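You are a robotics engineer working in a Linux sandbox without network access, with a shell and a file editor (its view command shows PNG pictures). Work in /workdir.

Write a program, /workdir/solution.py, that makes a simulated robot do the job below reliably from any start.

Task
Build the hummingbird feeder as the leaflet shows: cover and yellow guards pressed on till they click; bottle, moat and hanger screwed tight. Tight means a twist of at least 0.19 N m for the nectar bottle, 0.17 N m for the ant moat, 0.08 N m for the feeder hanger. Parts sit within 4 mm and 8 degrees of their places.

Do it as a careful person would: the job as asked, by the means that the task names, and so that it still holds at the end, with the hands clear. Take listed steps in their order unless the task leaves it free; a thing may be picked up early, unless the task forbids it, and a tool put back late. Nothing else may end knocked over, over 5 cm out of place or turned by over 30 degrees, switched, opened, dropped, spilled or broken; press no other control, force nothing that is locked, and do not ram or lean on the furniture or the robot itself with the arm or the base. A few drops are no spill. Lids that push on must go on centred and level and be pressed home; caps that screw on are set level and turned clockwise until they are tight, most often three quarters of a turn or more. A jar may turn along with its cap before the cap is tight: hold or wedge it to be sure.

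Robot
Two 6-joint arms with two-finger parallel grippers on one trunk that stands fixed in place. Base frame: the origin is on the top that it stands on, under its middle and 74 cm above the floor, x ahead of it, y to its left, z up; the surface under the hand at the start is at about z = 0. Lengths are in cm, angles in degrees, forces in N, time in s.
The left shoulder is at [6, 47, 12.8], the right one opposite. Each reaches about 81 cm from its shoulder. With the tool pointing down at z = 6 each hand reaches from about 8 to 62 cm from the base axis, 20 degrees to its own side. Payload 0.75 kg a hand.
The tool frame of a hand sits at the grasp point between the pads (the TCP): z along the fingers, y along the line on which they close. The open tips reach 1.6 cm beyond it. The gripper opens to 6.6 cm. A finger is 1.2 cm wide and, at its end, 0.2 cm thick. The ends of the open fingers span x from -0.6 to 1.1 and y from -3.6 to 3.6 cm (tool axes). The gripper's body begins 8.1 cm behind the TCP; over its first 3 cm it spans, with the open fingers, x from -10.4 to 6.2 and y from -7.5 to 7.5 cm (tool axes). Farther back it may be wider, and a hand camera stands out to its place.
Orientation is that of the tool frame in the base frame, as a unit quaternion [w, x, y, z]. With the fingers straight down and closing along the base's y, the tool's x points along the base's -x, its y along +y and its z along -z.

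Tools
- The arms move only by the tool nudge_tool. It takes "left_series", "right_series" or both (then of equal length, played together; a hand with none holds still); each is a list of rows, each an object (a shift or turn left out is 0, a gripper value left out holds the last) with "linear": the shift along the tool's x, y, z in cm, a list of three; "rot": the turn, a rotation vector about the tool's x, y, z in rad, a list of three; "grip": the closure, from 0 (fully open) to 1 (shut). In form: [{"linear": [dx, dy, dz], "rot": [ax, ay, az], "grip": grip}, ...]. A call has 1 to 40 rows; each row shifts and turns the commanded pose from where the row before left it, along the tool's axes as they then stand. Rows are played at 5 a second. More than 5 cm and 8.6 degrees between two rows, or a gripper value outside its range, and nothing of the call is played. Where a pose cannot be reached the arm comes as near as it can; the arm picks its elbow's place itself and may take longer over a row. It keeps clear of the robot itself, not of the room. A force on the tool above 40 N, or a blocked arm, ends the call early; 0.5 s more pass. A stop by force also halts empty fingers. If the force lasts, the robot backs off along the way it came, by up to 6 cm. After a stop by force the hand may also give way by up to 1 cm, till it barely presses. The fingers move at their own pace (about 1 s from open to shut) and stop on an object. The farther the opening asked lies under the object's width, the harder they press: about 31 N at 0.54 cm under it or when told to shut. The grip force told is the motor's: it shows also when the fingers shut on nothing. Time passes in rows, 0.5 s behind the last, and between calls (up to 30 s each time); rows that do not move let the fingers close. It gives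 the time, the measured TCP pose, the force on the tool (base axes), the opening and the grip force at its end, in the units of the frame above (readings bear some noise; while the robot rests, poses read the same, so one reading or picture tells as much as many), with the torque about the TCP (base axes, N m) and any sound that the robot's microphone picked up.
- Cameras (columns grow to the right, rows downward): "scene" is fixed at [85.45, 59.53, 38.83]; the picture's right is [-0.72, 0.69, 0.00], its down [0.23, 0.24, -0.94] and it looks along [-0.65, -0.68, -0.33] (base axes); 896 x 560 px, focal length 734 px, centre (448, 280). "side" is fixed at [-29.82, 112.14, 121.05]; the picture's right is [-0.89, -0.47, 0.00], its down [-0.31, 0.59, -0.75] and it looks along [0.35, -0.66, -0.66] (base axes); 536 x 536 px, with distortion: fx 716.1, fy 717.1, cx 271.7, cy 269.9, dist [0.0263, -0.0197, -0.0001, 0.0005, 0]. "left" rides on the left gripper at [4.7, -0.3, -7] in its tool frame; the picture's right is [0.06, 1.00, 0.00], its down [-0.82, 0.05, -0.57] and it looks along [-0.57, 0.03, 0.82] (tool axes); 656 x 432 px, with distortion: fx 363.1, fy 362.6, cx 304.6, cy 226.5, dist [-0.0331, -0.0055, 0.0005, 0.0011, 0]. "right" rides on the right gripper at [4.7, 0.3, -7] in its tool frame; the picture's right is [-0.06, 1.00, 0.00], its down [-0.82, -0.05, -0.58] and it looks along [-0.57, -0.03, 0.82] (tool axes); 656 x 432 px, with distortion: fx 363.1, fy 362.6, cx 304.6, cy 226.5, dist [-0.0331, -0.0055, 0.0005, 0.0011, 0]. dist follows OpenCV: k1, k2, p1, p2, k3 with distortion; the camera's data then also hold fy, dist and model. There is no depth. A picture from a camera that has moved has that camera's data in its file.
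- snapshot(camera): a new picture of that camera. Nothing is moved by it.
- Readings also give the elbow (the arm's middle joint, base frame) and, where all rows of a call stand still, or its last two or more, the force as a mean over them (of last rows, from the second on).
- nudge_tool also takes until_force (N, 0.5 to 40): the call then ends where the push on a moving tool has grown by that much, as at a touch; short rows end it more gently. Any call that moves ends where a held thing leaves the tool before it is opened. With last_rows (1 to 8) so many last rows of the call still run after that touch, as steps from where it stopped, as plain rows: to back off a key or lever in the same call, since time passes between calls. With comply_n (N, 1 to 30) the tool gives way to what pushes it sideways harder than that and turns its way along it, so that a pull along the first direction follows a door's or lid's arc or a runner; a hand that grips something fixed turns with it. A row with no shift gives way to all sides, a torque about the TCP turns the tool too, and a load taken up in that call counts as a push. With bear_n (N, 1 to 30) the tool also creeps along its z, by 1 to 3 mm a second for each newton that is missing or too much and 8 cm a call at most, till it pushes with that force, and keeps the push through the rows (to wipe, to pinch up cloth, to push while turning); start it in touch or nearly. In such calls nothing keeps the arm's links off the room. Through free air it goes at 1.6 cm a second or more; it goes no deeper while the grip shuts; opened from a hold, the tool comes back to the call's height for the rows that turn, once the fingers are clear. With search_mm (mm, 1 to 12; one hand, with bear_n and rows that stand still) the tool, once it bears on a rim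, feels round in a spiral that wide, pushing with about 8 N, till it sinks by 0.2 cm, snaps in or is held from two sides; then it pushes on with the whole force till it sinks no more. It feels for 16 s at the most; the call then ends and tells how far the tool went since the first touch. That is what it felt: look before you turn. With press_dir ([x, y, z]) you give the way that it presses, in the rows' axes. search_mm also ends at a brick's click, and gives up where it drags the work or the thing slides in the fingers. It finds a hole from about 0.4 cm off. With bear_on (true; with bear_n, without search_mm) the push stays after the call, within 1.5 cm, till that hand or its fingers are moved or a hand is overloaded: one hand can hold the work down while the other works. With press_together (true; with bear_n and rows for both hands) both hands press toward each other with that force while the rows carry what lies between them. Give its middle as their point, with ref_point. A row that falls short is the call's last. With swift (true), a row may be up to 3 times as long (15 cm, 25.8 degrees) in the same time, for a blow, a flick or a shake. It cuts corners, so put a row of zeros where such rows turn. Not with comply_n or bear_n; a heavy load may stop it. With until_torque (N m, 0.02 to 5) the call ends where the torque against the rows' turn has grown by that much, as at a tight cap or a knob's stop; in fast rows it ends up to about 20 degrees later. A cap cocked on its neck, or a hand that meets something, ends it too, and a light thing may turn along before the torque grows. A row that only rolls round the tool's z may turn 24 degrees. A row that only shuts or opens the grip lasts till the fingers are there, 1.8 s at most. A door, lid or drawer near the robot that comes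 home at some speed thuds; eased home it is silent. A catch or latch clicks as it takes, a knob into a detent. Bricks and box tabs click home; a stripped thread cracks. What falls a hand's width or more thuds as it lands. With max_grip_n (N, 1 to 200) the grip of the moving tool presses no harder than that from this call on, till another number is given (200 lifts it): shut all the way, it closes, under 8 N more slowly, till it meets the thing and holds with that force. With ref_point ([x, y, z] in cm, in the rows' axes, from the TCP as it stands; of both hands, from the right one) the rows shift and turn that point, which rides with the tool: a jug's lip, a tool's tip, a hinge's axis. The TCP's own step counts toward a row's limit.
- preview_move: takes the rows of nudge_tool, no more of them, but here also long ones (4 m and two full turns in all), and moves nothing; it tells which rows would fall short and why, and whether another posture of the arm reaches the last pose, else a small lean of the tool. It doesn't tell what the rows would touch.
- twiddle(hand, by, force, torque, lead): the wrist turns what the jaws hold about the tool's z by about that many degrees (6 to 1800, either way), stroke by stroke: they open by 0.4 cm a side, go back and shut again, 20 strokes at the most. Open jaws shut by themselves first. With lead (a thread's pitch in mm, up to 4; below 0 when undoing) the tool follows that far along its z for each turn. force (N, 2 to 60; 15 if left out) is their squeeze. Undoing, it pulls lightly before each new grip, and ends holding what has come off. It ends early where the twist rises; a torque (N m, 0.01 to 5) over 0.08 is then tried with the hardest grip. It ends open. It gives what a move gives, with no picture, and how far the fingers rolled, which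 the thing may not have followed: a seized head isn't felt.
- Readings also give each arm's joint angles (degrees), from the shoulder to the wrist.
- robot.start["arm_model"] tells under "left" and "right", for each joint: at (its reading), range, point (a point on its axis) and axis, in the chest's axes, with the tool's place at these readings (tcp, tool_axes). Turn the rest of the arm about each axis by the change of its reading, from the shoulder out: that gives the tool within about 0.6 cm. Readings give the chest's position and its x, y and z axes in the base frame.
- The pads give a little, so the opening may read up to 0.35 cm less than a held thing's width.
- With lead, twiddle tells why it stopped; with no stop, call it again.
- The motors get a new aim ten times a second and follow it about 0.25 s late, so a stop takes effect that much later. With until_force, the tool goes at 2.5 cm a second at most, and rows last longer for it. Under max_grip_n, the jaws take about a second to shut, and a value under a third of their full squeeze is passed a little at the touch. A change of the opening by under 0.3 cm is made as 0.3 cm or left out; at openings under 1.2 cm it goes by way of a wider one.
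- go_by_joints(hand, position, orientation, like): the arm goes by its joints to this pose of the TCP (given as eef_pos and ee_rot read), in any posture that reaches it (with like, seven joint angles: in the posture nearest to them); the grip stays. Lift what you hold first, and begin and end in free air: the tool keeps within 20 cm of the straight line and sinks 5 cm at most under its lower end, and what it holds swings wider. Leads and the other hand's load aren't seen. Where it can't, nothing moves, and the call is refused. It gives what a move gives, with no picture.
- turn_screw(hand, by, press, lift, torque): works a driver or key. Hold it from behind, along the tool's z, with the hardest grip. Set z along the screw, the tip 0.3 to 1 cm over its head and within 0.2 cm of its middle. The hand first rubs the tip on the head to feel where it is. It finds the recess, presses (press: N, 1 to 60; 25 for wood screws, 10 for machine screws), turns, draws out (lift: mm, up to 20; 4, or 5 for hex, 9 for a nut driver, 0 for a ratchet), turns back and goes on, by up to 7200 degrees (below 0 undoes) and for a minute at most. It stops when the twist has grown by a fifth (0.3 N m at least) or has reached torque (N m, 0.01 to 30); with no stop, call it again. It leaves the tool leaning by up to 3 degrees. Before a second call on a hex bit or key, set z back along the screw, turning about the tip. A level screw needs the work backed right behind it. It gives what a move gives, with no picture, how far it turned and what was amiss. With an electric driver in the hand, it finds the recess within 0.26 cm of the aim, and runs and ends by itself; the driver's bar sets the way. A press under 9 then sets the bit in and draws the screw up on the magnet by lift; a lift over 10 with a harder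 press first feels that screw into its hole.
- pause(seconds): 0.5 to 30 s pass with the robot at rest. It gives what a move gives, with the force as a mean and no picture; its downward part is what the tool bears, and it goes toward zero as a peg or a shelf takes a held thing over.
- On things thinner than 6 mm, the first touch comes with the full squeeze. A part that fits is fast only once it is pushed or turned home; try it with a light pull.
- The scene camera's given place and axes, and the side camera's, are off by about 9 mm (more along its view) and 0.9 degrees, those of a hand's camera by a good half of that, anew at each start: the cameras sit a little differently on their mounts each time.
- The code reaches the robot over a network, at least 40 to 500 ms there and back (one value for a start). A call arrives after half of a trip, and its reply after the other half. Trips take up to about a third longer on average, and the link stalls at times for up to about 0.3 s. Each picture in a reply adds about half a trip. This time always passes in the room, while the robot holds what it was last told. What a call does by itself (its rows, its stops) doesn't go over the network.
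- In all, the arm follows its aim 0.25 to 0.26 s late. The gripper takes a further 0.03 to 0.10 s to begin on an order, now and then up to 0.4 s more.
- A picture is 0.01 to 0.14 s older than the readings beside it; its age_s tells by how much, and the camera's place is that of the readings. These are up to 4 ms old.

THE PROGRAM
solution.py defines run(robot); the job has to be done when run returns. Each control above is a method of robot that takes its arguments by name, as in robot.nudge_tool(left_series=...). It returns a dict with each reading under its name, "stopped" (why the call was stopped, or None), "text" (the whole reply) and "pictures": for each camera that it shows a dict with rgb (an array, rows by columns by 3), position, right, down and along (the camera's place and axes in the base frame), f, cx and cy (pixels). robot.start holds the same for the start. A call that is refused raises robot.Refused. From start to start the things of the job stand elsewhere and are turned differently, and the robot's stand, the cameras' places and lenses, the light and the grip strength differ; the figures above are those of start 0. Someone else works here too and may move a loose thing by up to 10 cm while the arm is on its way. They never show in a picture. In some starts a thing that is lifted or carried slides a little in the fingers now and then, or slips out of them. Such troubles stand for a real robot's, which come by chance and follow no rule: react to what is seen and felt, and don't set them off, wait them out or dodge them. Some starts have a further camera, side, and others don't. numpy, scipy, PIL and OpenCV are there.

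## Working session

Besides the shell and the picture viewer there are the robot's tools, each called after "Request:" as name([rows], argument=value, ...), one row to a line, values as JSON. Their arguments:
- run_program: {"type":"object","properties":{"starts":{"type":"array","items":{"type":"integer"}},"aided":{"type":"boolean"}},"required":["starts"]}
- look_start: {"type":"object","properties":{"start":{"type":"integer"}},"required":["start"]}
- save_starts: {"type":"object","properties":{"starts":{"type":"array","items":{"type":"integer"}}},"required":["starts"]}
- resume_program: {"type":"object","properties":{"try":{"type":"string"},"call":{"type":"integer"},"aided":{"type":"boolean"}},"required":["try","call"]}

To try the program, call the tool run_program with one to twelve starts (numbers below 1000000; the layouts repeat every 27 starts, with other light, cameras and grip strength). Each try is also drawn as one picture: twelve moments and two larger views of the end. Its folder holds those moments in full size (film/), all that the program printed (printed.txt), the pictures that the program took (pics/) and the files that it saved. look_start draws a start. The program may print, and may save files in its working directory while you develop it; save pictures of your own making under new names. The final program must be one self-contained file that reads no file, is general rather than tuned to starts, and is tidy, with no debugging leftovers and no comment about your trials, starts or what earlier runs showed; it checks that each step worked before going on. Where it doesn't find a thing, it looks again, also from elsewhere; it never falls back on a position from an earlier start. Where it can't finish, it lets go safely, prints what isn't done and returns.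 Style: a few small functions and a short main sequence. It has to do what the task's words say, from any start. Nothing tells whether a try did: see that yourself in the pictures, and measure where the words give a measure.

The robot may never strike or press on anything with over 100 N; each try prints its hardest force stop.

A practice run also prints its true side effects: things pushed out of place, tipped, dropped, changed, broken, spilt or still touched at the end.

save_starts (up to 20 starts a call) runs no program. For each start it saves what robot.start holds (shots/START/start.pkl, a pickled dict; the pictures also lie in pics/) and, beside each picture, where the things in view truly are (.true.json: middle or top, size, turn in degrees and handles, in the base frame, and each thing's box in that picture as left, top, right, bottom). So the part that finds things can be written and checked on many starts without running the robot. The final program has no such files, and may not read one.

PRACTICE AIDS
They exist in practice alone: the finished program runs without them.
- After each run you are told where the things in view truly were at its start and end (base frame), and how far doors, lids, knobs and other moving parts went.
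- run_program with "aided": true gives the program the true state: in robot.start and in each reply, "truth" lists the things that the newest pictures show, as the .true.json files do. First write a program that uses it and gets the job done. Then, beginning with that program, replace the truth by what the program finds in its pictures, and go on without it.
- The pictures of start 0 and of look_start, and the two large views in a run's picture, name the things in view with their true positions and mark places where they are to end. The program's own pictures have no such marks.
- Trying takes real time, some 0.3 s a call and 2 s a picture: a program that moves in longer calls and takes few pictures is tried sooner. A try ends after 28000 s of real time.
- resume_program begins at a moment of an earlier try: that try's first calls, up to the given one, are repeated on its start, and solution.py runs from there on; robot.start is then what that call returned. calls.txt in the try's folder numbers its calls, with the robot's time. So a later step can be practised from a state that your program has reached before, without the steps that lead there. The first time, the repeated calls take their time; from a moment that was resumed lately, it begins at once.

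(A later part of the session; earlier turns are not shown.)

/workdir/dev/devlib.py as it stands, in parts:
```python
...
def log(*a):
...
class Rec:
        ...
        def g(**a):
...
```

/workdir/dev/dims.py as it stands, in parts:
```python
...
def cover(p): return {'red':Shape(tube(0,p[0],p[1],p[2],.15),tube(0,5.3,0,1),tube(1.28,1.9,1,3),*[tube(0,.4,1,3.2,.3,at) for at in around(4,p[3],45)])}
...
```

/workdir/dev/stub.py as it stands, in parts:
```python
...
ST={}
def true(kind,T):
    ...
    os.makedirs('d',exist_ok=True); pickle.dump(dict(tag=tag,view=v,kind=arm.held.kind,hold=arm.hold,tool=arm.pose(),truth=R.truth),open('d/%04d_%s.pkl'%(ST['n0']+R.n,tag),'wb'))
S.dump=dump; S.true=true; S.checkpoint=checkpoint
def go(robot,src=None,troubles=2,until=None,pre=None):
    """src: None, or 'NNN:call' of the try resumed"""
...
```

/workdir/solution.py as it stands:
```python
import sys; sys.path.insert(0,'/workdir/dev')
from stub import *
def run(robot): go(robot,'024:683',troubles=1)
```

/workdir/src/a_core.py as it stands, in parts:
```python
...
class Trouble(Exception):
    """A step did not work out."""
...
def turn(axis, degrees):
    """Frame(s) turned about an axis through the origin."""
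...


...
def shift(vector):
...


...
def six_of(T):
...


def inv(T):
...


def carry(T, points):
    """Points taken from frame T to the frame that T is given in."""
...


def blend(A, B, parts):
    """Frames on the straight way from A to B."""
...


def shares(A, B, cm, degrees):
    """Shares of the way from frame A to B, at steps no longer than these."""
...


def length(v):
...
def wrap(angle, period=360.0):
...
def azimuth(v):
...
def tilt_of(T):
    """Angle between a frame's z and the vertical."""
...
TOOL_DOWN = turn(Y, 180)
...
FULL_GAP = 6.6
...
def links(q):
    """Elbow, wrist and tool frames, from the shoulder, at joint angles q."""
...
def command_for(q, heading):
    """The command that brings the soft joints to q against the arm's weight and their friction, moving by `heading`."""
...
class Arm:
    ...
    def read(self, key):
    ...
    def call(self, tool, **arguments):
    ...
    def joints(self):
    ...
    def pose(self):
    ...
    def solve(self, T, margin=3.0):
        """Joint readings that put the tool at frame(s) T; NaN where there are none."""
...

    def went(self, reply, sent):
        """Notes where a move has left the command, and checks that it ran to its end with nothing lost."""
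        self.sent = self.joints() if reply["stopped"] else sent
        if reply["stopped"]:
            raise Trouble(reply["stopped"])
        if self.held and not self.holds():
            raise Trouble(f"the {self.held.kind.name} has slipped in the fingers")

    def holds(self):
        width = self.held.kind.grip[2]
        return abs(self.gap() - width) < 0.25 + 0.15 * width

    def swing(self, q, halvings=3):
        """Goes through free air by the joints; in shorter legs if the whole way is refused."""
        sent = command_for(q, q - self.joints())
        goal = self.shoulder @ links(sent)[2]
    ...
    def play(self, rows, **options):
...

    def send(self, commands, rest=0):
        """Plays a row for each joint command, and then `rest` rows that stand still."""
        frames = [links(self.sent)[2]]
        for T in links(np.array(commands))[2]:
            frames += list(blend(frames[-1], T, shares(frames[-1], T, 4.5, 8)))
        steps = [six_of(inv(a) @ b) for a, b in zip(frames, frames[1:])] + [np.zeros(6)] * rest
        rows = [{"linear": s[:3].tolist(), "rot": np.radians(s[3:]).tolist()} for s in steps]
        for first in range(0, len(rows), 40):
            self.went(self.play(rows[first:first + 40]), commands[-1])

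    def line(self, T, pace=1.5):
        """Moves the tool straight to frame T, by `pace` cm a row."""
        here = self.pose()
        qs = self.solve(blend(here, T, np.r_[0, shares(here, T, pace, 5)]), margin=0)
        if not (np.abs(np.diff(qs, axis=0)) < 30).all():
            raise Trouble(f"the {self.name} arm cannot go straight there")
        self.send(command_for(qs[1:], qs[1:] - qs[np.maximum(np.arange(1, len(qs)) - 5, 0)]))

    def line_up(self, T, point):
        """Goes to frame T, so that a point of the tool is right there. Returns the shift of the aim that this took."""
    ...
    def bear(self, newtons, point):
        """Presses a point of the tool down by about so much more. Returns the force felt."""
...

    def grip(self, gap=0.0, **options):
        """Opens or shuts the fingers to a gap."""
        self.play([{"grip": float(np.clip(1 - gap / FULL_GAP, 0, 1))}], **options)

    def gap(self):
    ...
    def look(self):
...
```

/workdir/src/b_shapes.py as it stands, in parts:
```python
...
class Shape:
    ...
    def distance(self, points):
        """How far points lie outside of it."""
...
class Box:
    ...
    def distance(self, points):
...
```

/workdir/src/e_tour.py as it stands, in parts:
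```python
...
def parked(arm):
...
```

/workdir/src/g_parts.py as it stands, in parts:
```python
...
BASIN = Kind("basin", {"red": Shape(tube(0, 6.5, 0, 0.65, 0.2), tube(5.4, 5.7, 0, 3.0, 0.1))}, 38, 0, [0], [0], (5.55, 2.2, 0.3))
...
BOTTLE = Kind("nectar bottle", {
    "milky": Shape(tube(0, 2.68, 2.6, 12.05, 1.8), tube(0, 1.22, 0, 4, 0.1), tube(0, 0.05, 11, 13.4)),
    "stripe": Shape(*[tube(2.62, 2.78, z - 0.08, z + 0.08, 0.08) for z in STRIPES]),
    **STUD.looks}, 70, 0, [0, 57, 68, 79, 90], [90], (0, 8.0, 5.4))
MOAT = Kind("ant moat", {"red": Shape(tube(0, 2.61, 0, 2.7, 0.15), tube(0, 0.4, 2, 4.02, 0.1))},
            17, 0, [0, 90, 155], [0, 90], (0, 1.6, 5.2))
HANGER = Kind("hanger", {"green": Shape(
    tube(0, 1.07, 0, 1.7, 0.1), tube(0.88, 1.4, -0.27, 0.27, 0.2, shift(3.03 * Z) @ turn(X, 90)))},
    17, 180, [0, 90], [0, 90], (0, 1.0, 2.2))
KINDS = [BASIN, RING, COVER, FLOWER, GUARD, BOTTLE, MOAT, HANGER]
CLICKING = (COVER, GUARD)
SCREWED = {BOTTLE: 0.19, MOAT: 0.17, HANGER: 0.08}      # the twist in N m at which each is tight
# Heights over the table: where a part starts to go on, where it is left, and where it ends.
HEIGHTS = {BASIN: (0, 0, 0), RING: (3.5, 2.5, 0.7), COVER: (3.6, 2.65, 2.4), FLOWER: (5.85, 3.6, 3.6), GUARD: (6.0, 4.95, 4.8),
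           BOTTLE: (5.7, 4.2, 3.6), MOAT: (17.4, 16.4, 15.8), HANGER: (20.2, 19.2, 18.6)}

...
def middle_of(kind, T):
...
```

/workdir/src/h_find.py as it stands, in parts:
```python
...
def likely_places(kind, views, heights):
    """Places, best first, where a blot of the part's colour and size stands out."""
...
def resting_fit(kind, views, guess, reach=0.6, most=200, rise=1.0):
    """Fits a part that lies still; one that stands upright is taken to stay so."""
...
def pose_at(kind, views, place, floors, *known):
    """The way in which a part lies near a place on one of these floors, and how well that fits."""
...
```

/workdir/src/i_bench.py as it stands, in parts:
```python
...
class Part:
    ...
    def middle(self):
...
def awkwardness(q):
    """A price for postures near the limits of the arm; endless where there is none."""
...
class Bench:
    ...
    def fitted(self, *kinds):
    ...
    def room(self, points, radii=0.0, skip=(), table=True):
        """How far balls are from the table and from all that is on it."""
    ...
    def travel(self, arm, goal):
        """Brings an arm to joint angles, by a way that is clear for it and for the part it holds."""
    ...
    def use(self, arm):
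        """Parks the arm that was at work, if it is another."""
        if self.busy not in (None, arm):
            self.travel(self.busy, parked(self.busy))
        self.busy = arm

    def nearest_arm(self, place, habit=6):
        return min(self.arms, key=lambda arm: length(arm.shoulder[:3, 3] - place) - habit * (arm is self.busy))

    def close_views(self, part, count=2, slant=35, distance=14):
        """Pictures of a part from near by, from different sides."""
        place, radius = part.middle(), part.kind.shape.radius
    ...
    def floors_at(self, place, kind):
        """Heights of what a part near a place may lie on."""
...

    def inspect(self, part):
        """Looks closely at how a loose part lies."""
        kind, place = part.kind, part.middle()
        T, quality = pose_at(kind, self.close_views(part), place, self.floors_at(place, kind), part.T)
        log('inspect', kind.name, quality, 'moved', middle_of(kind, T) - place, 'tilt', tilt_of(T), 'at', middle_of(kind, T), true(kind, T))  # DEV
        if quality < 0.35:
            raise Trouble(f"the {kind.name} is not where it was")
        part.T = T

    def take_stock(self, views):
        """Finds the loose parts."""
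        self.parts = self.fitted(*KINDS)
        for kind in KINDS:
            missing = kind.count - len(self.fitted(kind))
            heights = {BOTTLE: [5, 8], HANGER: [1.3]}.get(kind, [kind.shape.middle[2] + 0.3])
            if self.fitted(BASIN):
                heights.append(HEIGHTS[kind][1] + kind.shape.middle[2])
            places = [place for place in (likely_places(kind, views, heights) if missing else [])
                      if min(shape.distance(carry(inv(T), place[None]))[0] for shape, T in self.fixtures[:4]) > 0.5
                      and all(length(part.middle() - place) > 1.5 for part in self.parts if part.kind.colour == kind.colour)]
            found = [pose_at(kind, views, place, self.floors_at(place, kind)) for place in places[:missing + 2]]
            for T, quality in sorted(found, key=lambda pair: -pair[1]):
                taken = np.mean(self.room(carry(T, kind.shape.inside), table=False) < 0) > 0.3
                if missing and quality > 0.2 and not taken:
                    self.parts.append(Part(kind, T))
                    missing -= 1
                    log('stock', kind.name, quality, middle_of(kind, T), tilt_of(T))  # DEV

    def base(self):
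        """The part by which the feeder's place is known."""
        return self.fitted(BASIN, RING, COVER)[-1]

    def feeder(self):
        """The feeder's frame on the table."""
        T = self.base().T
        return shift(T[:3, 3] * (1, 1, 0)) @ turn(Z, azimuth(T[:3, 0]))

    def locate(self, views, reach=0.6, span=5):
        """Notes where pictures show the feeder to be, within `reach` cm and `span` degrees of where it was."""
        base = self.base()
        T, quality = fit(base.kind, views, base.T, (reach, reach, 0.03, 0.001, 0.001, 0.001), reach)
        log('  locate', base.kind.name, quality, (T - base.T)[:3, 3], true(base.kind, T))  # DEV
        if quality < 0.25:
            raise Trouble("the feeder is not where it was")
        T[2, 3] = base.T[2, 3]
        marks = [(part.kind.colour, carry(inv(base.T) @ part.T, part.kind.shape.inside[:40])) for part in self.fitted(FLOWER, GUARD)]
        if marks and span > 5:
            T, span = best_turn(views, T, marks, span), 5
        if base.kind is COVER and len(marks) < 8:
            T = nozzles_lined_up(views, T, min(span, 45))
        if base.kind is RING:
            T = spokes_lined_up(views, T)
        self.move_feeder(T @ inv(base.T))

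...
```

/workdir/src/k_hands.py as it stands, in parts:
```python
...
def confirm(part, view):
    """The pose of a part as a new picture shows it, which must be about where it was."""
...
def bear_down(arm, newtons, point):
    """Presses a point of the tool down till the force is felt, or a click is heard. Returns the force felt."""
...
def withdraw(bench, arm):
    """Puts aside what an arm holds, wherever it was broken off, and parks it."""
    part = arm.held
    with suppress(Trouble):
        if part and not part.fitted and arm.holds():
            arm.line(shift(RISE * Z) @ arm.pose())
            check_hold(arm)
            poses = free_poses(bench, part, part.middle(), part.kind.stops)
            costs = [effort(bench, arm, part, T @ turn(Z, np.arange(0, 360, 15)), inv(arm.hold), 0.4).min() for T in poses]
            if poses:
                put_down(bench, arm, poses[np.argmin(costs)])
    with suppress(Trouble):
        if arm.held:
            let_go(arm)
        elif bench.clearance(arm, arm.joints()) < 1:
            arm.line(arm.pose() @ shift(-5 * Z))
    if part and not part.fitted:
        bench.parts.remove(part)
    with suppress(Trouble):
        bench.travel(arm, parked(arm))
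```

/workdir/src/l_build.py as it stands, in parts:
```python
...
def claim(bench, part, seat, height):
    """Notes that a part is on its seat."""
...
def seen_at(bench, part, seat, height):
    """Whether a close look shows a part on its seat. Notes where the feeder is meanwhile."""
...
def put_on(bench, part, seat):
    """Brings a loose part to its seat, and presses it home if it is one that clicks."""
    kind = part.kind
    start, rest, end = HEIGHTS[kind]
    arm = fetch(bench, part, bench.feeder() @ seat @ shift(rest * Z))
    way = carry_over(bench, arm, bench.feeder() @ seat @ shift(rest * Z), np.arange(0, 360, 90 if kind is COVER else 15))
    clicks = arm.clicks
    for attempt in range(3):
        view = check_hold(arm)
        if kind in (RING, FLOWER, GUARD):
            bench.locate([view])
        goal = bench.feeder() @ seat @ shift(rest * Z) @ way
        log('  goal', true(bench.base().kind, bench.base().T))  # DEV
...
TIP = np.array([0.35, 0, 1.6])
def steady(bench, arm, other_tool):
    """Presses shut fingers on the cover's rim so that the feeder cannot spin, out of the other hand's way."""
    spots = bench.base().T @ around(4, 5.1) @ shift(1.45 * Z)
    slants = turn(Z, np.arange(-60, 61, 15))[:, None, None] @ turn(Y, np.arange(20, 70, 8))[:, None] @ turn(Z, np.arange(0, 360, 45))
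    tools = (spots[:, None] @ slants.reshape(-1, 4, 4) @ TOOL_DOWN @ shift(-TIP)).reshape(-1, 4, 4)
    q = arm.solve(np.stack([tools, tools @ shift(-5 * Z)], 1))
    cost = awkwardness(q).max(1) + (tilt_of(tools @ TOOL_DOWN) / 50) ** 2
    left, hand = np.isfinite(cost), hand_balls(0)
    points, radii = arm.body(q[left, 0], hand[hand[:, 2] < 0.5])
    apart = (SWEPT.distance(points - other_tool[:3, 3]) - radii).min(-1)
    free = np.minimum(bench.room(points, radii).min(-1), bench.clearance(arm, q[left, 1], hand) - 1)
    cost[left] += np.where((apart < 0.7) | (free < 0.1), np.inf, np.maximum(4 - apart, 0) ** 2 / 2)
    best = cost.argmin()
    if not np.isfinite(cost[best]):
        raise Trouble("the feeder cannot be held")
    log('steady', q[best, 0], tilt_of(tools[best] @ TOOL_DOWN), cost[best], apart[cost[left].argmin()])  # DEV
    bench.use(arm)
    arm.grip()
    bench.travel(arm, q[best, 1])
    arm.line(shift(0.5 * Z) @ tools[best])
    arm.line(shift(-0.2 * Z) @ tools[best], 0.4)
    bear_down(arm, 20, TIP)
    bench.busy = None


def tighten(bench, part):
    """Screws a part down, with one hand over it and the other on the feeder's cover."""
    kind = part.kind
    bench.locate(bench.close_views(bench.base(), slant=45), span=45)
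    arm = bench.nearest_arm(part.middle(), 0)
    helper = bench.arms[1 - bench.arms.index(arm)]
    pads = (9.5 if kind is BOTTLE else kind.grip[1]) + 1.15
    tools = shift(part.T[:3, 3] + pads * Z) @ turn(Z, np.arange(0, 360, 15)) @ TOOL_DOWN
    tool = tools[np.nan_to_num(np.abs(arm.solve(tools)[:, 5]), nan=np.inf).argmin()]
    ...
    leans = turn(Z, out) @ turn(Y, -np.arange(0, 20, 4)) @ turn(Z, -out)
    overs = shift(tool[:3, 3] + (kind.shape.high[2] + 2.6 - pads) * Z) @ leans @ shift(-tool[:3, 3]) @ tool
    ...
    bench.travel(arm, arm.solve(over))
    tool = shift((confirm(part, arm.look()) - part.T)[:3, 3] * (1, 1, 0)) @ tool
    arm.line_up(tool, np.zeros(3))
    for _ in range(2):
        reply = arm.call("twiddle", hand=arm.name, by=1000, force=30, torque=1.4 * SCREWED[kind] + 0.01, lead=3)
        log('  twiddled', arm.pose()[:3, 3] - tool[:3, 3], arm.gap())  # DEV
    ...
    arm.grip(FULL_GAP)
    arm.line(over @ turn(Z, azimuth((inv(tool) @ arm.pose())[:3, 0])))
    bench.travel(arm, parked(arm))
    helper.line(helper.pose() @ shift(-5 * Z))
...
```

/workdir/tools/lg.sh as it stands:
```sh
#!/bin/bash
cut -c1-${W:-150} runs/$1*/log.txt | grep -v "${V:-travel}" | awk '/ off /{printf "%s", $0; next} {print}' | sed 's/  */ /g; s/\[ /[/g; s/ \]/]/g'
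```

```bash
cd /workdir; grep -B1 twiddle runs/025_start28/calls.txt; grep "stock hanger" runs/02[2-5]*/log.txt | cut -c1-100; rm -f view/m.png; python3 tools/mont.py view/m.png 2 0.8 $(ls runs/025_start28/pics/*.png | tail -2); grep -A22 "^--- 21[89] " runs/025_start28/calls_full.txt | grep "right_moment\|right_ft\|right_joint\|left_ft"
```

```text
819 948.7 s nudge_tool
820 1012.1 s twiddle
--
900 1114.1 s nudge_tool
901 1178.5 s twiddle
902 1220.3 s twiddle
runs/022_start28/log.txt:stock hanger 0.37 [48.09 21.94  1.27] 83.58
runs/022_start28/log.txt:stock hanger 0.28 [48.08 21.86  1.  ] 94.34
runs/023_start28/log.txt:stock hanger 0.29 [47.92 21.85  1.13] 90.97
runs/024_start28/log.txt:stock hanger 0.35 [48.14 22.01  1.08] 87.34
runs/025_start28/log.txt:stock hanger 0.21 [46.94 19.46  1.33] 80.57
left_ft_force: [0.9, 0.0, 23.0]
right_ft_force: [0.0, 1.1, 0.6]
right_moment: [-0.02, 0.03, 0.01]
right_joint angles: [57.2, 10.4, 0.0, 86.2, 3.2, 85.9, 96.9]
left_ft_force: [-0.3, 0.2, 24.1]
right_ft_force: [-0.3, -1.8, -0.5]
right_moment: [0.02, -0.02, -0.04]
right_joint angles: [57.7, 11.0, 0.0, 84.9, 2.7, 87.0, 6.1]
```

View /workdir/view/m.png

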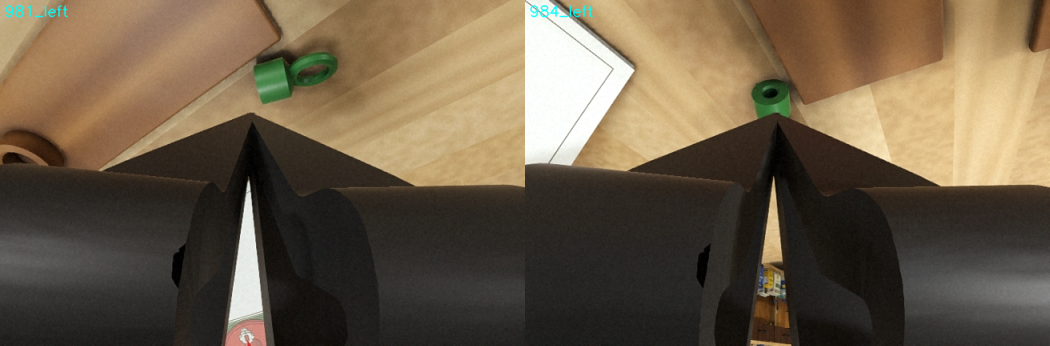

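```bash
cd /workdir; for d in runs/007_start*; do echo $d $(stat -c %y $d/solution.py | cut -c12-19) $(stat -c %y $d/tour.pkl | cut -c12-19) $(stat -c %y $d/film.png | cut -c12-19); done; sed -n 1,32p runs/020_start27/log.txt | grep q6 | cut -c1-90 | tail -12
```

```text
runs/007_start27 22:16:07 22:18:41 00:00:00
runs/007_start28 22:15:46 22:18:35 00:00:00
runs/007_start29 22:15:27 22:17:45 00:00:00
runs/007_start30 22:16:08 22:18:45 00:00:00
runs/007_start31 22:16:09 22:18:48 00:00:00
runs/007_start32 22:15:27 22:18:34 00:00:00
runs/007_start33 22:15:26 22:17:45 00:00:00
runs/007_start34 22:15:47 22:18:32 00:00:00
runs/007_start35 22:15:27 22:17:57 00:00:00
runs/007_start36 22:16:07 22:18:41 00:00:00
runs/007_start37 22:15:45 22:18:29 00:00:00
runs/007_start38 22:15:46 22:18:37 00:00:00
q6 -124.5 lag 0.7 z 14.41 2.40 0.12 bottle [29.6, -3.4] y112 t0 z3.9 cover [29.5, -3.4] y-
q6 -94.6 lag 0.8 z 14.37 1.30 0.08 bottle [29.5, -3.4] y82 t0 z3.9 cover [29.5, -3.4] y-66
q6 -64.2 lag 0.4 z 14.34 1.00 0.07 bottle [29.5, -3.5] y51 t0 z3.9 cover [29.5, -3.5] y-66
q6 -34.2 lag 0.4 z 14.30 2.60 0.10 bottle [29.5, -3.5] y21 t0 z3.8 cover [29.5, -3.5] y-66
q6 -4.3 lag 0.5 z 14.27 1.00 0.11 bottle [29.4, -3.5] y-9 t0 z3.8 cover [29.4, -3.5] y-66 
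q6 25.5 lag 0.7 z 14.28 2.60 0.05 bottle [29.4, -3.5] y-39 t0 z3.8 cover [29.4, -3.5] y-66
q6 55.5 lag 0.7 z 14.28 -0.20 0.00 bottle [29.4, -3.4] y-69 t1 z3.8 cover [29.4, -3.5] y-6
q6 85.5 lag 0.7 z 14.29 2.30 0.08 bottle [29.4, -3.4] y-99 t1 z3.8 cover [29.3, -3.5] y-67
q6 115.5 lag 0.7 z 14.28 -0.30 0.04 bottle [29.4, -3.3] y-129 t1 z3.8 cover [29.3, -3.4] y
q6 145.5 lag 0.7 z 14.23 -0.60 0.05 bottle [29.4, -3.3] y-159 t1 z3.7 cover [29.3, -3.4] y
q6 175.2 lag 1.0 z 14.21 3.10 0.06 bottle [29.4, -3.3] y172 t1 z3.7 cover [29.3, -3.3] y-6
q6 -114.8 lag 1.0 z 14.22 0.60 0.10 bottle [29.4, -3.4] y143 t0 z3.7 cover [29.3, -3.4] y-
```

```bash
cd /workdir; python3 - <<'EOF'
def sub(p,a,b):
    s=open(p).read(); assert a in s,(p,a); open(p,'w').write(s.replace(a,b))
p='src/g_parts.py'
sub(p,"MOAT: (17.4, 16.4, 15.8), HANGER: (20.2, 19.2, 18.6)","MOAT: (17.4, 16.2, 15.9), HANGER: (20.3, 19.0, 18.7)")
sub(p,"SCREWED = {BOTTLE: 0.19, MOAT: 0.17, HANGER: 0.08}      # the twist in N m at which each is tight","SCREWED = {BOTTLE: (0.19, 3), MOAT: (0.17, 1), HANGER: (0.08, 1)}       # the twist in N m at which each is tight; its lead in mm")
p='src/l_build.py'
sub(p,"""    tool = shift((confirm(part, arm.look()) - part.T)[:3, 3] * (1, 1, 0)) @ tool
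""","")
sub(p,"""    for _ in range(2):
        reply = arm.call("twiddle", hand=arm.name, by=1000, force=30, torque=1.4 * SCREWED[kind] + 0.01, lead=3)""","""    for _ in range(2):
        reply = arm.call("twiddle", hand=arm.name, by=1300, force=30, torque=1.4 * twist + 0.01, lead=lead)""")
sub(p,'''    kind = part.kind
    bench.locate(bench.close_views(bench.base()''','''    kind = part.kind
    twist, lead = SCREWED[kind]
    bench.locate(bench.close_views(bench.base()''')
sub(p,'''    bear_down(arm, 20, TIP)
''','''    bear_down(arm, 18, TIP)
    log('  tip', (arm.pose() - tools[best])[:3, 3])  # DEV
    if length((arm.pose() - tools[best])[:3, 3]) > 0.8:
        raise Trouble("the fingers have missed the cover")
''')
p='src/i_bench.py'; s=open(p).read()
old=s[s.index("    def inspect("):s.index("    def base(")]
new='''    def inspect(self, part):
        """Looks closely at how a loose part lies; and round about, if it is not where it was."""
        kind = part.kind
        for _ in range(3):
            place = part.middle()
            T, quality = pose_at(kind, self.close_views(part), place, self.floors_at(place, kind), part.T)
            log('inspect', kind.name, quality, 'moved', middle_of(kind, T) - place, 'tilt', tilt_of(T), 'at', middle_of(kind, T), true(kind, T))  # DEV
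            if quality > 0.35:
                part.T = T
                return
            views = self.close_views(part, 4, 25, 25)
            self.parts.remove(part)
            if not self.add_found(kind, views, [part]):
                break
        raise Trouble(f"the {kind.name} is not where it was")

    def add_found(self, kind, views, missing):
        """Searches pictures for some missing parts of a kind, and notes those that it finds. Returns how many."""
        heights = {BOTTLE: [5, 8], HANGER: [1.3]}.get(kind, [kind.shape.middle[2] + 0.3])
        if self.fitted(BASIN):
            heights.append(HEIGHTS[kind][1] + kind.shape.middle[2])
        places = [place for place in likely_places(kind, views, heights)
                  if min(shape.distance(carry(inv(T), place[None]))[0] for shape, T in self.fixtures[:4]) > 0.5
                  and all(length(part.middle() - place) > 1.5 for part in self.parts if part.kind.colour == kind.colour)]
        found, count = [pose_at(kind, views, place, self.floors_at(place, kind)) for place in places[:len(missing) + 2]], 0
        for T, quality in sorted(found, key=lambda pair: -pair[1]):
            taken = np.mean(self.room(carry(T, kind.shape.inside), table=False) < 0) > 0.3
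            if count < len(missing) and quality > 0.2 and not taken:
                missing[count].T = T
                self.parts.append(missing[count])
                count += 1
                log('stock', kind.name, quality, middle_of(kind, T), tilt_of(T))  # DEV
        return count

    def take_stock(self, views):
        """Drops the loose parts that the pictures don't show where they were, and finds those that are missing."""
        self.parts = [part for part in self.parts if part.fitted or resting_fit(part.kind, views, part.T, 0.3, rise=0.1)[1] > 0.25]
        for kind in KINDS:
            missing = kind.count - sum(part.kind is kind for part in self.parts)
            if missing:
                self.add_found(kind, views, [Part(kind, None) for _ in range(missing)])

'''
s=s.replace(old,new); open(p,'w').write(s)
sub(p,"        if quality < 0.25:\n            raise Trouble(\"the feeder","        if quality < 0.18:\n            raise Trouble(\"the feeder")
sub(p,'''        """Parks the arm that was at work, if it is another."""
        if self.busy not in (None, arm):
            self.travel(self.busy, parked(self.busy))
        self.busy = arm
''','''        """Parks the arm that was at work, if it is another."""
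        if self.busy not in (None, arm):
            self.park(self.busy)
        self.busy = arm

    def park(self, arm):
        self.travel(arm, parked(arm))
        if arm.gap() < 6 and not arm.held:
            arm.grip(FULL_GAP)
''')
sub('src/k_hands.py',"        bench.travel(arm, parked(arm))","        bench.park(arm)")
p='src/l_build.py'
sub(p,'''    bench.travel(arm, parked(arm))
    helper.line(helper.pose() @ shift(-5 * Z))
    bench.busy = helper
''','''    bench.park(arm)
    helper.line(helper.pose() @ shift(-5 * Z))
    bench.park(helper)
''')
EOF
sed -i "s/go(robot,'024:683',troubles=1)/go(robot,'025:915',troubles=1,pre=lambda B,R:B.park(B.arms[0]))/" solution.py; python3 -c "import solution"
```

```text
(no output)
```

Request:
resume_program(try="025_start28", call=915, aided=true)

```text
start 28: the program ran to its end; ended at 1569 s after 199 calls; force stops 0; side effects: none; picture: runs/026_start28/film.png
truly, at the start (base frame, cm): feeder basin middle [27.2, -13.3, 1.5], turned -91.0 degrees; perch ring middle [28.1, -33.2, 0.8], turned -89.0 degrees; plastic flower middle [18.9, 20.7, 0.8], turned -163.0 degrees; plastic flower middle [30.5, 14.3, 1.5], turned -90.0 degrees; plastic flower middle [26.6, 22.9, 1.5], turned 32.0 degrees; plastic flower middle [37.9, -6.9, 0.8], turned 76.0 degrees; feeder cover middle [44.5, -24.0, 1.6], turned -90.0 degrees; bee guard middle [9.7, -1.9, 0.8], turned -109.0 degrees; bee guard middle [28.6, -3.5, 0.8], turned -95.0 degrees; bee guard middle [11.8, -11.7, 0.8], turned 131.0 degrees; bee guard middle [34.6, 13.3, 0.8], turned -152.0 degrees; nectar bottle middle [20.9, 33.3, 2.7], turned 42.0 degrees; ant moat middle [41.5, 11.7, 2.7], turned -91.0 degrees; feeder hanger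 middle [47.6, 21.6, 1.1], turned 160.0 degrees; flower board middle [27.0, 11.0, 0.8], turned -90.0 degrees; bottle board middle [41.5, 10.5, 1.2], turned -91.0 degrees
truly, at the end (base frame, cm): feeder basin middle [24.6, -9.2, 1.5], turned -107.0 degrees; perch ring middle [24.6, -9.2, 1.5], turned -55.0 degrees; plastic flower middle [19.6, -8.4, 4.4], turned 159.0 degrees; plastic flower middle [23.7, -14.1, 4.4], turned -86.0 degrees; plastic flower middle [25.4, -4.3, 4.4], turned -24.0 degrees; plastic flower middle [29.5, -10.0, 4.4], turned 66.0 degrees; feeder cover middle [24.6, -9.2, 4.0], turned -54.0 degrees; bee guard middle [25.3, -4.3, 5.6], turned -138.0 degrees; bee guard middle [29.5, -10.0, 5.6], turned -130.0 degrees; bee guard middle [19.6, -8.5, 5.6], turned 98.0 degrees; bee guard middle [23.8, -14.2, 5.6], turned 127.0 degrees; nectar bottle middle [24.6, -9.2, 10.3], turned 106.0 degrees; ant moat middle [24.6, -9.2, 17.9], turned -162.0 degrees; feeder hanger middle [24.6, -9.2, 21.0], turned 78.0 degrees; flower board middle [27.0, 11.1, 0.8], turned -90.0 degrees; bottle board middle [41.7, 10.2, 1.2], turned -92.0 degrees
Trouble: no hand can get at the hanger.
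Trouble: the hanger is not tight.
halted
```

```bash
cd /workdir; W=135 V="calib\|travel\| off \|at grasp\|gripped\|goal" tools/lg.sh 026 | cut -c1-125
```

```text
inspect hanger 0.30 moved [0.12 -0.1 -0.03] tilt 84.31 at [47.06 19.35 1.3] ERR [-0.54 -2.25 0.2] t90 y0
stock hanger 0.43 [48.19 21.87 1.14] 90.90
inspect hanger 0.84 moved [-0.16 0.05 0.05] tilt 90.23 at [48.02 21.92 1.19] ERR [0.42 0.32 0.09] t90 y0
TROUBLE no hand can get at the hanger
== CP 942 t1269 todo 1 01:36
 locate cover 0.35 [0.01 0.03 -0.02] ERR [0.64 0.24 0.01] t0 y0
inspect hanger 0.75 moved [-0. -0.01 -0.06] tilt 91.11 at [48.02 21.91 1.13] ERR [0.42 0.31 0.03] t90 y0
plan hanger left pitch -60 cost 3.94 stop None
 confirm hanger 0.97 [-0. 0. 0.01 0.35 0.47 0.48] ERR [0.41 0.33 0.02] t90 y0
 slide [0. 0. 0.] 0.52 392
 hold hanger gap 2.00 ERR [0.32 0.29 -0.01] t91 y0
 slide [0. 0. 0.] 0.28 392
 hold hanger gap 2.03 ERR [0.57 0.19 -0.03] t1 y0
 lower 0.87 [-0.07 -0.1 0.93] 0.30
 lower 0.43 [-0.04 -0.09 0.54] -0.70
 lower 0.00 [-0.03 -0.04 0.11] -0.10
 bear 6.39 20.52
 left at 18.99 0
SEEN hanger 0.76 [0.02 0.06 0.02] 1.49 ERR [0.55 0.25 0.03] t0 y0
== CP 1078 t1425 todo 1 01:39
 locate cover 0.45 [0.06 0.01 0.] ERR [0.56 0.29 0.03] t0 y0
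steady [-57.61 31.87 85.8 -37.75 37.18 -77.32] 36.00 0.83 3.44
 bear 7.86 5.11
 bear 12.84 5.10
 bear 17.72 5.06
 bear 19.08 5.06
 tip [0.2 -0.09 0.06]
 [185 twiddle] the twist at the wrist rose to the torque asked for | fingers rolled: 691.0 | strokes: 7 | stopped: the twist 
 twiddled [-1.68 1.26 -3.92] 6.58
SEEN hanger 0.00 [-0.99 0.39 0.4] 11.97 ERR [1.45 -1.73 0.26] t0 y0
TROUBLE the hanger is not tight
== CP 1114 t1568 todo 1 01:47
```

```bash
cd /workdir; ls runs/026_start28/film | tr '\n' ' '; grep -B1 -A3 twiddle runs/026_start28/calls.txt; grep -A22 "^--- 18[45] " runs/026_start28/calls_full.txt | grep "^---\|right_eef\|right_ee_rot\|right_moment\|right_ft\|right_joint\|left_ft\|left_eef\|stopped" | cut -c1-200;  rm -f view/m.png; python3 tools/mont.py view/m.png 3 0.75 $(ls runs/026_start28/film/*.png | tail -2) $(ls runs/026_start28/pics/*.png | sort -V | tail -1)
```

```text
00_786s.png 01_828s.png 02_872s.png 03_918s.png 04_1012s.png 05_1066s.png 06_1242s.png 07_1309s.png 08_1379s.png 09_1452s.png 10_1550s.png 11_1569s.png 819 948.7 s nudge_tool
820 1012.1 s twiddle
821 1012.9 s nudge_tool
822 1014.4 s nudge_tool
823 1016.3 s go_by_joints
--
900 1114.1 s nudge_tool
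901 1178.5 s twiddle
902 1220.3 s twiddle
903 1221.2 s nudge_tool
904 1222.7 s nudge_tool
905 1223.7 s go_by_joints
--
1099 1454.7 s nudge_tool
1100 1549.7 s twiddle
1101 1550.6 s nudge_tool
1102 1552.6 s nudge_tool
1103 1553.7 s go_by_joints
--- 184 nudge_tool {'right_series': [{'linear': [0.38040997376865704, -0.17991271110140072, 0.8572234154344613], 'rot': [-0.0004648587465282548, -0.009762003232133755, 0.0017664314741154155]}, {'linea
left_eef_pos: [30.59, -5.34, 5.38]
left_ft_force: [0.3, -0.3, 21.2]
right_eef_pos: [26.66, -11.76, 21.26]
right_ee_rot: [-0.034, -0.471, 0.881, 0.01]
right_ft_force: [2.1, 3.9, 0.5]
right_moment: [0.0, 0.03, -0.05]
right_joint angles: [58.2, 11.5, 0.0, 78.2, 3.0, 93.1, 2.0]
--- 185 twiddle {'hand': 'right', 'by': 1300, 'force': 30, 'torque': 0.12199999999999998, 'lead': 1}
left_eef_pos: [30.14, -5.61, 5.38]
left_ft_force: [-0.1, -0.2, 20.6]
right_eef_pos: [25.0, -10.49, 17.33]
right_ee_rot: [-0.029, -0.124, 0.992, 0.006]
right_ft_force: [1.1, 1.1, 0.3]
right_moment: [-0.06, 0.0, -0.01]
right_joint angles: [61.0, 11.6, 0.0, 85.5, 3.2, 84.4, 46.4]
```

View /workdir/view/m.png

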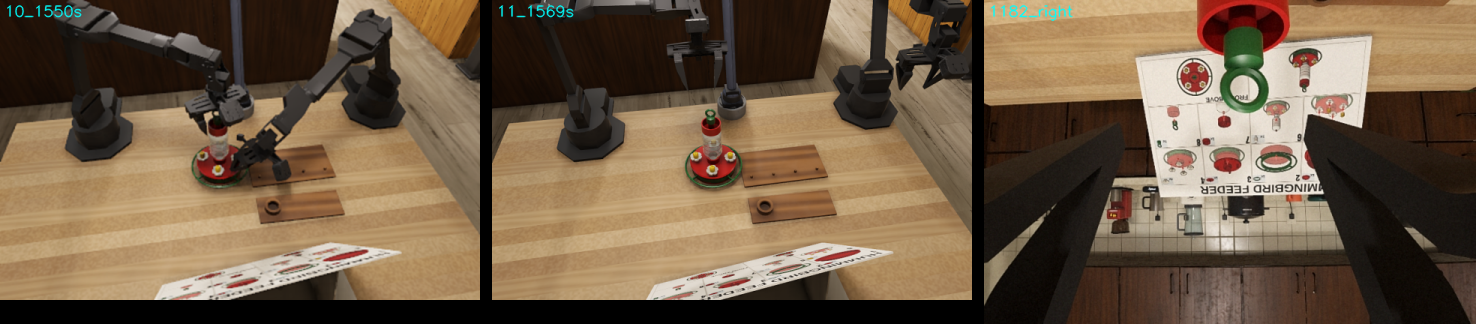

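```bash
cd /workdir; python3 - <<'EOF'
def sub(p,a,b):
    s=open(p).read(); assert a in s,(p,a); open(p,'w').write(s.replace(a,b))
p='src/a_core.py'
sub(p,'''        self.sent = self.joints() if reply["stopped"] else sent
        if reply["stopped"]:
''','''        self.sent = sent
        if reply["stopped"]:
            self.sent = self.joints() if "measured" in reply["stopped"] else command_for(self.joints(), 0)
''')
sub(p,'''    def grip(self,''','''    def roll(self, degrees, pace, **options):
        """Rolls the hand about its axis by `pace` degrees a row. Returns whether a rising twist ended that."""
        count, before = int(np.ceil(abs(degrees) / pace)), self.joints()[5]
        reply = self.play([{"rot": [0, 0, np.radians(degrees / count)]}] * count, **options)
        if "torque" in (reply["stopped"] or ""):
            self.sent = self.sent + np.eye(6)[5] * (self.joints()[5] - before)
            return True
        self.went(reply, self.sent + np.eye(6)[5] * degrees)
        return False

    def grip(self,''')
p='src/l_build.py'; s=open(p).read()
old=s[s.index("def tighten("):]
new='''def screw(arm, kind):
    """Turns the part between the open fingers clockwise, half a turn a stroke. Returns whether it got tight."""
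    start = arm.sent
    for _ in range(10):
        arm.grip()
        if abs(arm.gap() - kind.grip[2]) > 0.6:
            raise Trouble(f"the {kind.name} is not in the fingers")
        arm.bear(3, np.zeros(3))
        tight = arm.roll(180, 6, until_torque=1.4 * SCREWED[kind] + 0.01)
        log('  stroke', tight, arm.joints()[5], arm.gap(), arm.pose()[:3, 3], arm.read('moment'), arm.read('ft_force')[2])  # DEV
        probe(arm, tight)  # DEV
        arm.grip(FULL_GAP)
        if tight:
            return True
        arm.roll(-180, 23)
        arm.send([start])
    return False


def tighten(bench, part):
    """Screws a part down, with one hand over it and the other on the feeder's cover."""
    kind = part.kind
    bench.locate(bench.close_views(bench.base(), slant=45), span=45)
    arm = bench.nearest_arm(part.middle(), 0)
    helper = bench.arms[1 - bench.arms.index(arm)]
    pads = (9.5 if kind is BOTTLE else kind.grip[1]) + 1.15
    tools = part.T @ shift(pads * Z) @ turn(Z, np.arange(0, 360, 10)) @ TOOL_DOWN
    across = np.abs(wrap(np.arange(0, 360, 10), 180)) < (25 if kind is HANGER else 91)
    roll = np.nan_to_num(arm.solve(tools)[:, 5], nan=np.inf)
    tool = tools[np.where(across, np.abs(roll + 90), np.inf).argmin()]
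    out = azimuth(tool[:3, 3] - arm.shoulder[:3, 3])
    leans = turn(Z, out) @ turn(Y, -np.arange(0, 20, 4)) @ turn(Z, -out)
    overs = shift(tool[:3, 3] + (kind.shape.high[2] + 2.6 - pads) * Z) @ leans @ shift(-tool[:3, 3]) @ tool
    over = overs[(awkwardness(arm.solve(overs)) + 0.1 * np.arange(len(overs))).argmin()]
    if np.isnan(arm.solve(np.array([tool, over]))).any():
        raise Trouble(f"the {kind.name} is too far away to be turned")
    steady(bench, helper, tool)
    bench.travel(arm, arm.solve(over))
    arm.line_up(tool, np.zeros(3))
    tight = screw(arm, kind)
    arm.line(over @ turn(Z, azimuth((inv(tool) @ arm.pose())[:3, 0])))
    bench.park(arm)
    helper.line(helper.pose() @ shift(-5 * Z))
    bench.park(helper)
    part.T = part.T @ turn(Z, -azimuth((inv(tool) @ arm.pose())[:3, 0]))
    claim(bench, part, np.eye(4), HEIGHTS[kind][2])
    part.tight = tight and seen_at(bench, part, np.eye(4), HEIGHTS[kind][2])
    if not part.tight:
        raise Trouble(f"the {kind.name} is not tight")
'''
new=new.replace("    part.T = part.T @ turn(Z, -azimuth((inv(tool) @ arm.pose())[:3, 0]))\n","")
new=new.replace('''    arm.line(over @ turn(Z, azimuth((inv(tool) @ arm.pose())[:3, 0])))
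''','''    rolled = azimuth((inv(tool) @ arm.pose())[:3, 0])
    part.T = part.T @ turn(Z, -rolled)
    arm.line(over @ turn(Z, rolled))
''')
open(p,'w').write(s.replace(old,new))
sub('src/g_parts.py',"SCREWED = {BOTTLE: (0.19, 3), MOAT: (0.17, 1), HANGER: (0.08, 1)}       # the twist in N m at which each is tight; its lead in mm","SCREWED = {BOTTLE: 0.19, MOAT: 0.17, HANGER: 0.08}      # the twist in N m at which each is tight")
sub('dev/stub.py',"S.dump=dump;","S.probe=lambda *a: None; S.dump=dump;")
EOF
cat > solution.py <<'EOF'
import sys; sys.path.insert(0,'/workdir/dev')
from stub import *
def probe(arm,tight):
    if not tight: return
    arm.grip(6.6); arm.roll(-180 if arm.joints()[5]>0 else 1,23); arm.grip(); out=[]
    for k in range(40):
        arm.roll(3,3); out.append('%.2f'%arm.read('moment')[2])
        if abs(arm.read('moment')[2])>0.6: break
    log('RAMP',*out)
S.probe=probe
def run(robot): go(robot,'026:1078',troubles=0)
EOF
```

```text
(no output)
```

Request:
resume_program(try="026_start28", call=1078, aided=true)

```text
start 28: the program ran to its end; ended at 1596 s after 109 calls; force stops 0; side effects: none; picture: runs/027_start28/film.png
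truly, at the start (base frame, cm): feeder basin middle [27.2, -13.3, 1.5], turned -91.0 degrees; perch ring middle [28.1, -33.2, 0.8], turned -89.0 degrees; plastic flower middle [18.9, 20.7, 0.8], turned -163.0 degrees; plastic flower middle [30.5, 14.3, 1.5], turned -90.0 degrees; plastic flower middle [26.6, 22.9, 1.5], turned 32.0 degrees; plastic flower middle [37.9, -6.9, 0.8], turned 76.0 degrees; feeder cover middle [44.5, -24.0, 1.6], turned -90.0 degrees; bee guard middle [9.7, -1.9, 0.8], turned -109.0 degrees; bee guard middle [28.6, -3.5, 0.8], turned -95.0 degrees; bee guard middle [11.8, -11.7, 0.8], turned 131.0 degrees; bee guard middle [34.6, 13.3, 0.8], turned -152.0 degrees; nectar bottle middle [20.9, 33.3, 2.7], turned 42.0 degrees; ant moat middle [41.5, 11.7, 2.7], turned -91.0 degrees; feeder hanger middle [47.6, 21.6, 1.1], turned 160.0 degrees; flower board middle [27.0, 11.0, 0.8], turned -90.0 degrees; bottle board middle [41.5, 10.5, 1.2], turned -91.0 degrees
truly, at the end (base frame, cm): feeder basin middle [26.0, -10.6, 1.5], turned 161.0 degrees; perch ring middle [26.0, -10.6, 1.5], turned -145.0 degrees; plastic flower middle [26.9, -5.7, 4.4], turned 68.0 degrees; plastic flower middle [21.1, -9.7, 4.4], turned -178.0 degrees; plastic flower middle [30.9, -11.6, 4.4], turned 80.0 degrees; plastic flower middle [25.1, -15.6, 4.4], turned -26.0 degrees; feeder cover middle [26.0, -10.6, 4.0], turned -146.0 degrees; bee guard middle [30.9, -11.6, 5.6], turned 131.0 degrees; bee guard middle [25.0, -15.5, 5.6], turned 138.0 degrees; bee guard middle [26.9, -5.7, 5.6], turned 7.0 degrees; bee guard middle [21.0, -9.7, 5.6], turned 35.0 degrees; nectar bottle middle [26.0, -10.6, 10.3], turned 15.0 degrees; ant moat middle [26.0, -10.6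, 17.9], turned 107.0 degrees; feeder hanger middle [26.0, -10.6, 20.9], turned -46.0 degrees; flower board middle [27.0, 11.1, 0.8], turned -90.0 degrees
```

```bash
cd /workdir; W=260 V="calib\|travel\| off \|at grasp\|gripped\|goal\|bear" tools/lg.sh 027
```

```text
 locate cover 0.38 [0.03 0.01 -0.] ERR [0.54 0.3 0.02] t0 y0
steady [-57.63 31.84 85.84 -37.75 37.15 -77.33] 36.00 0.83 3.44
 tip [0.15 -0.13 0.06]
 stroke False 157.40 2.03 [27.24 -11. 21.02] [-0.08 -0.02 0.05] 0.60
 stroke False 157.30 2.03 [27.16 -10.91 21.] [-0.08 -0.07 0.04] 0.70
 stroke False 157.30 2.03 [27.09 -10.9 21.03] [0.04 -0.11 0.02] -0.60
 stroke False 157.20 2.03 [27.02 -10.88 21.01] [0. -0.08 0.05] -0.50
 stroke False 157.50 2.05 [27. -10.83 21.12] [0.02 -0.05 0.05] 0.10
 [52 nudge_tool] stopped in row 30 (right hand): the torque grew by the amount asked; the commanded pose is now the measured one | stopped in row 30 (right hand): the torque grew by the amount asked; the commanded pose is now the measured one
 stroke True 157.10 2.05 [26.96 -10.84 21.09] [0.08 -0.08 -0.08] -0.60
RAMP 0.11 0.16 0.15 0.13 0.13 0.14 0.16 0.17 0.19 0.24 0.17 0.26 0.23 0.18 0.27 0.23 0.29 0.30 0.19 0.29 0.25 0.28 0.20 0.12 0.07 -0.01 0.14 0.19 0.14 0.12 0.11 0.11 0.09 0.09 0.09 0.03 0.14 0.05 0.04 0.05
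SEEN hanger 0.90 [-0.01 0.6 -0.09] 1.26 ERR [0.59 0.2 -0.07] t0 y0
== CP 1185 t1591 todo 0 02:04
```

```bash
cd /workdir; python3 - <<'EOF'
def sub(p,a,b):
    s=open(p).read(); assert a in s,(p,a); open(p,'w').write(s.replace(a,b))
p='src/a_core.py'; s=open(p).read()
old=s[s.index("    def went("):s.index("    def holds(")]
new='''    def went(self, reply, sent):
        """Notes where a move has left the command, and checks that it ran to its end with nothing lost."""
        self.sent = sent
        if reply["stopped"]:
            self.stay()
            raise Trouble(reply["stopped"])
        if self.held and not self.holds():
            raise Trouble(f"the {self.held.kind.name} has slipped in the fingers")

    def stay(self):
        """Keeps the arm from sagging after a stop, which has set its command to where it stands."""
        self.sent, aim = self.joints(), command_for(self.joints(), 0)
        self.sent = self.joints() if self.play(self.rows([aim]))["stopped"] else aim

'''
s=s.replace(old,new)
old=s[s.index("    def send("):s.index("    def line(")]
new='''    def rows(self, commands):
        """The rows that take the command through these joint angles."""
        frames = [links(self.sent)[2]]
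        for T in links(np.array(commands))[2]:
            frames += list(blend(frames[-1], T, shares(frames[-1], T, 4.5, 8)))
        steps = [six_of(inv(a) @ b) for a, b in zip(frames, frames[1:])]
        return [{"linear": step[:3].tolist(), "rot": np.radians(step[3:]).tolist()} for step in steps]

    def send(self, commands, rest=0):
        """Plays a row for each joint command, and then `rest` rows that stand still."""
        rows = self.rows(commands) + [{"linear": [0, 0, 0]}] * rest
        for first in range(0, len(rows), 40):
            self.went(self.play(rows[first:first + 40]), commands[-1])

'''
s=s.replace(old,new); open(p,'w').write(s)
sub(p,"        count, before = int(np.ceil(abs(degrees) / pace)), self.joints()[5]\n","        count = int(np.ceil(abs(degrees) / pace))\n")
sub(p,"            self.sent = self.sent + np.eye(6)[5] * (self.joints()[5] - before)\n","            self.stay()\n")
sub(p,'''        self.sent, aim = self.joints(), command_for(self.joints(), 0)
        self.sent = self.joints() if self.play(self.rows([aim]))["stopped"] else aim
''','''        self.sent, aim = self.joints(), command_for(self.joints(), 0)
        stopped = self.play(self.rows([aim]))["stopped"]
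        self.sent = self.joints() if stopped else aim
''')
EOF
cat > solution.py <<'EOF'
import sys; sys.path.insert(0,'/workdir/dev')
from stub import *
def yaws(arm):
    R=ST['R']; R.snapshot(camera='scene'); g=lambda n:[t for t in R.truth if t['name']==n][0]
    return 'q%d '%arm.joints()[5]+' '.join('%s%d'%(n[-5:-3],g(n)['yaw']) for n in('feeder cover','nectar bottle','ant moat','feeder hanger'))+' %s L%s F%d'%(g('feeder cover')['centre'][:2],arm.reading['left_eef_pos'],arm.reading['left_ft_force'][2])
def probe(arm,tight):
    log('    ',yaws(arm))
    if not tight: return
    arm.grip(6.6); arm.roll(-180 if arm.joints()[5]>0 else 1,23); arm.grip(); out=[]
    for k in range(8):
        arm.roll(6,6); log('RAMP',arm.read('moment')[2],yaws(arm))
        if abs(arm.read('moment')[2])>0.6: break
S.probe=probe
def run(robot): go(robot,'026:1078',troubles=0)
EOF
```

```text
(no output)
```

Request:
resume_program(try="026_start28", call=1078, aided=true)

```text
start 28: the program ran to its end; ended at 1570 s after 91 calls; force stops 0; side effects: none; picture: runs/028_start28/film.png
truly, at the start (base frame, cm): feeder basin middle [27.2, -13.3, 1.5], turned -91.0 degrees; perch ring middle [28.1, -33.2, 0.8], turned -89.0 degrees; plastic flower middle [18.9, 20.7, 0.8], turned -163.0 degrees; plastic flower middle [30.5, 14.3, 1.5], turned -90.0 degrees; plastic flower middle [26.6, 22.9, 1.5], turned 32.0 degrees; plastic flower middle [37.9, -6.9, 0.8], turned 76.0 degrees; feeder cover middle [44.5, -24.0, 1.6], turned -90.0 degrees; bee guard middle [9.7, -1.9, 0.8], turned -109.0 degrees; bee guard middle [28.6, -3.5, 0.8], turned -95.0 degrees; bee guard middle [11.8, -11.7, 0.8], turned 131.0 degrees; bee guard middle [34.6, 13.3, 0.8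], turned -152.0 degrees; nectar bottle middle [20.9, 33.3, 2.7], turned 42.0 degrees; ant moat middle [41.5, 11.7, 2.7], turned -91.0 degrees; feeder hanger middle [47.6, 21.6, 1.1], turned 160.0 degrees; flower board middle [27.0, 11.0, 0.8], turned -90.0 degrees; bottle board middle [41.5, 10.5, 1.2], turned -91.0 degrees
truly, at the end (base frame, cm): feeder basin middle [25.3, -10.3, 1.5], turned -124.0 degrees; perch ring middle [25.4, -10.3, 1.5], turned -73.0 degrees; plastic flower middle [20.9, -8.0, 4.4], turned 142.0 degrees; plastic flower middle [23.1, -14.8, 4.4], turned -103.0 degrees; plastic flower middle [27.5, -5.8, 4.4], turned -25.0 degrees; plastic flower middle [29.8, -12.6, 4.4], turned 48.0 degrees; feeder cover middle [25.3, -10.3, 4.0], turned -71.0 degrees; bee guard middle [27.5, -5.8, 5.6], turned -155.0 degrees; bee guard middle [29.8, -12.5, 5.6], turned -148.0 degrees; bee guard middle [20.8, -8.1, 5.6], turned 81.0 degrees; bee guard middle [23.1, -14.8, 5.6], turned 110.0 degrees; nectar bottle middle [25.3, -10.3, 10.3], turned 89.0 degrees; ant moat middle [25.3, -10.3, 17.9], turned -179.0 degrees; feeder hanger middle [25.3, -10.3, 20.9], turned 28.0 degrees; flower board middle [27.0, 11.1, 0.8], turned -90.0 degrees; bottle board middle [41.7, 10.2, 1.2], turned -92.0 degrees
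Trouble: the hanger is not tight.
halted
```

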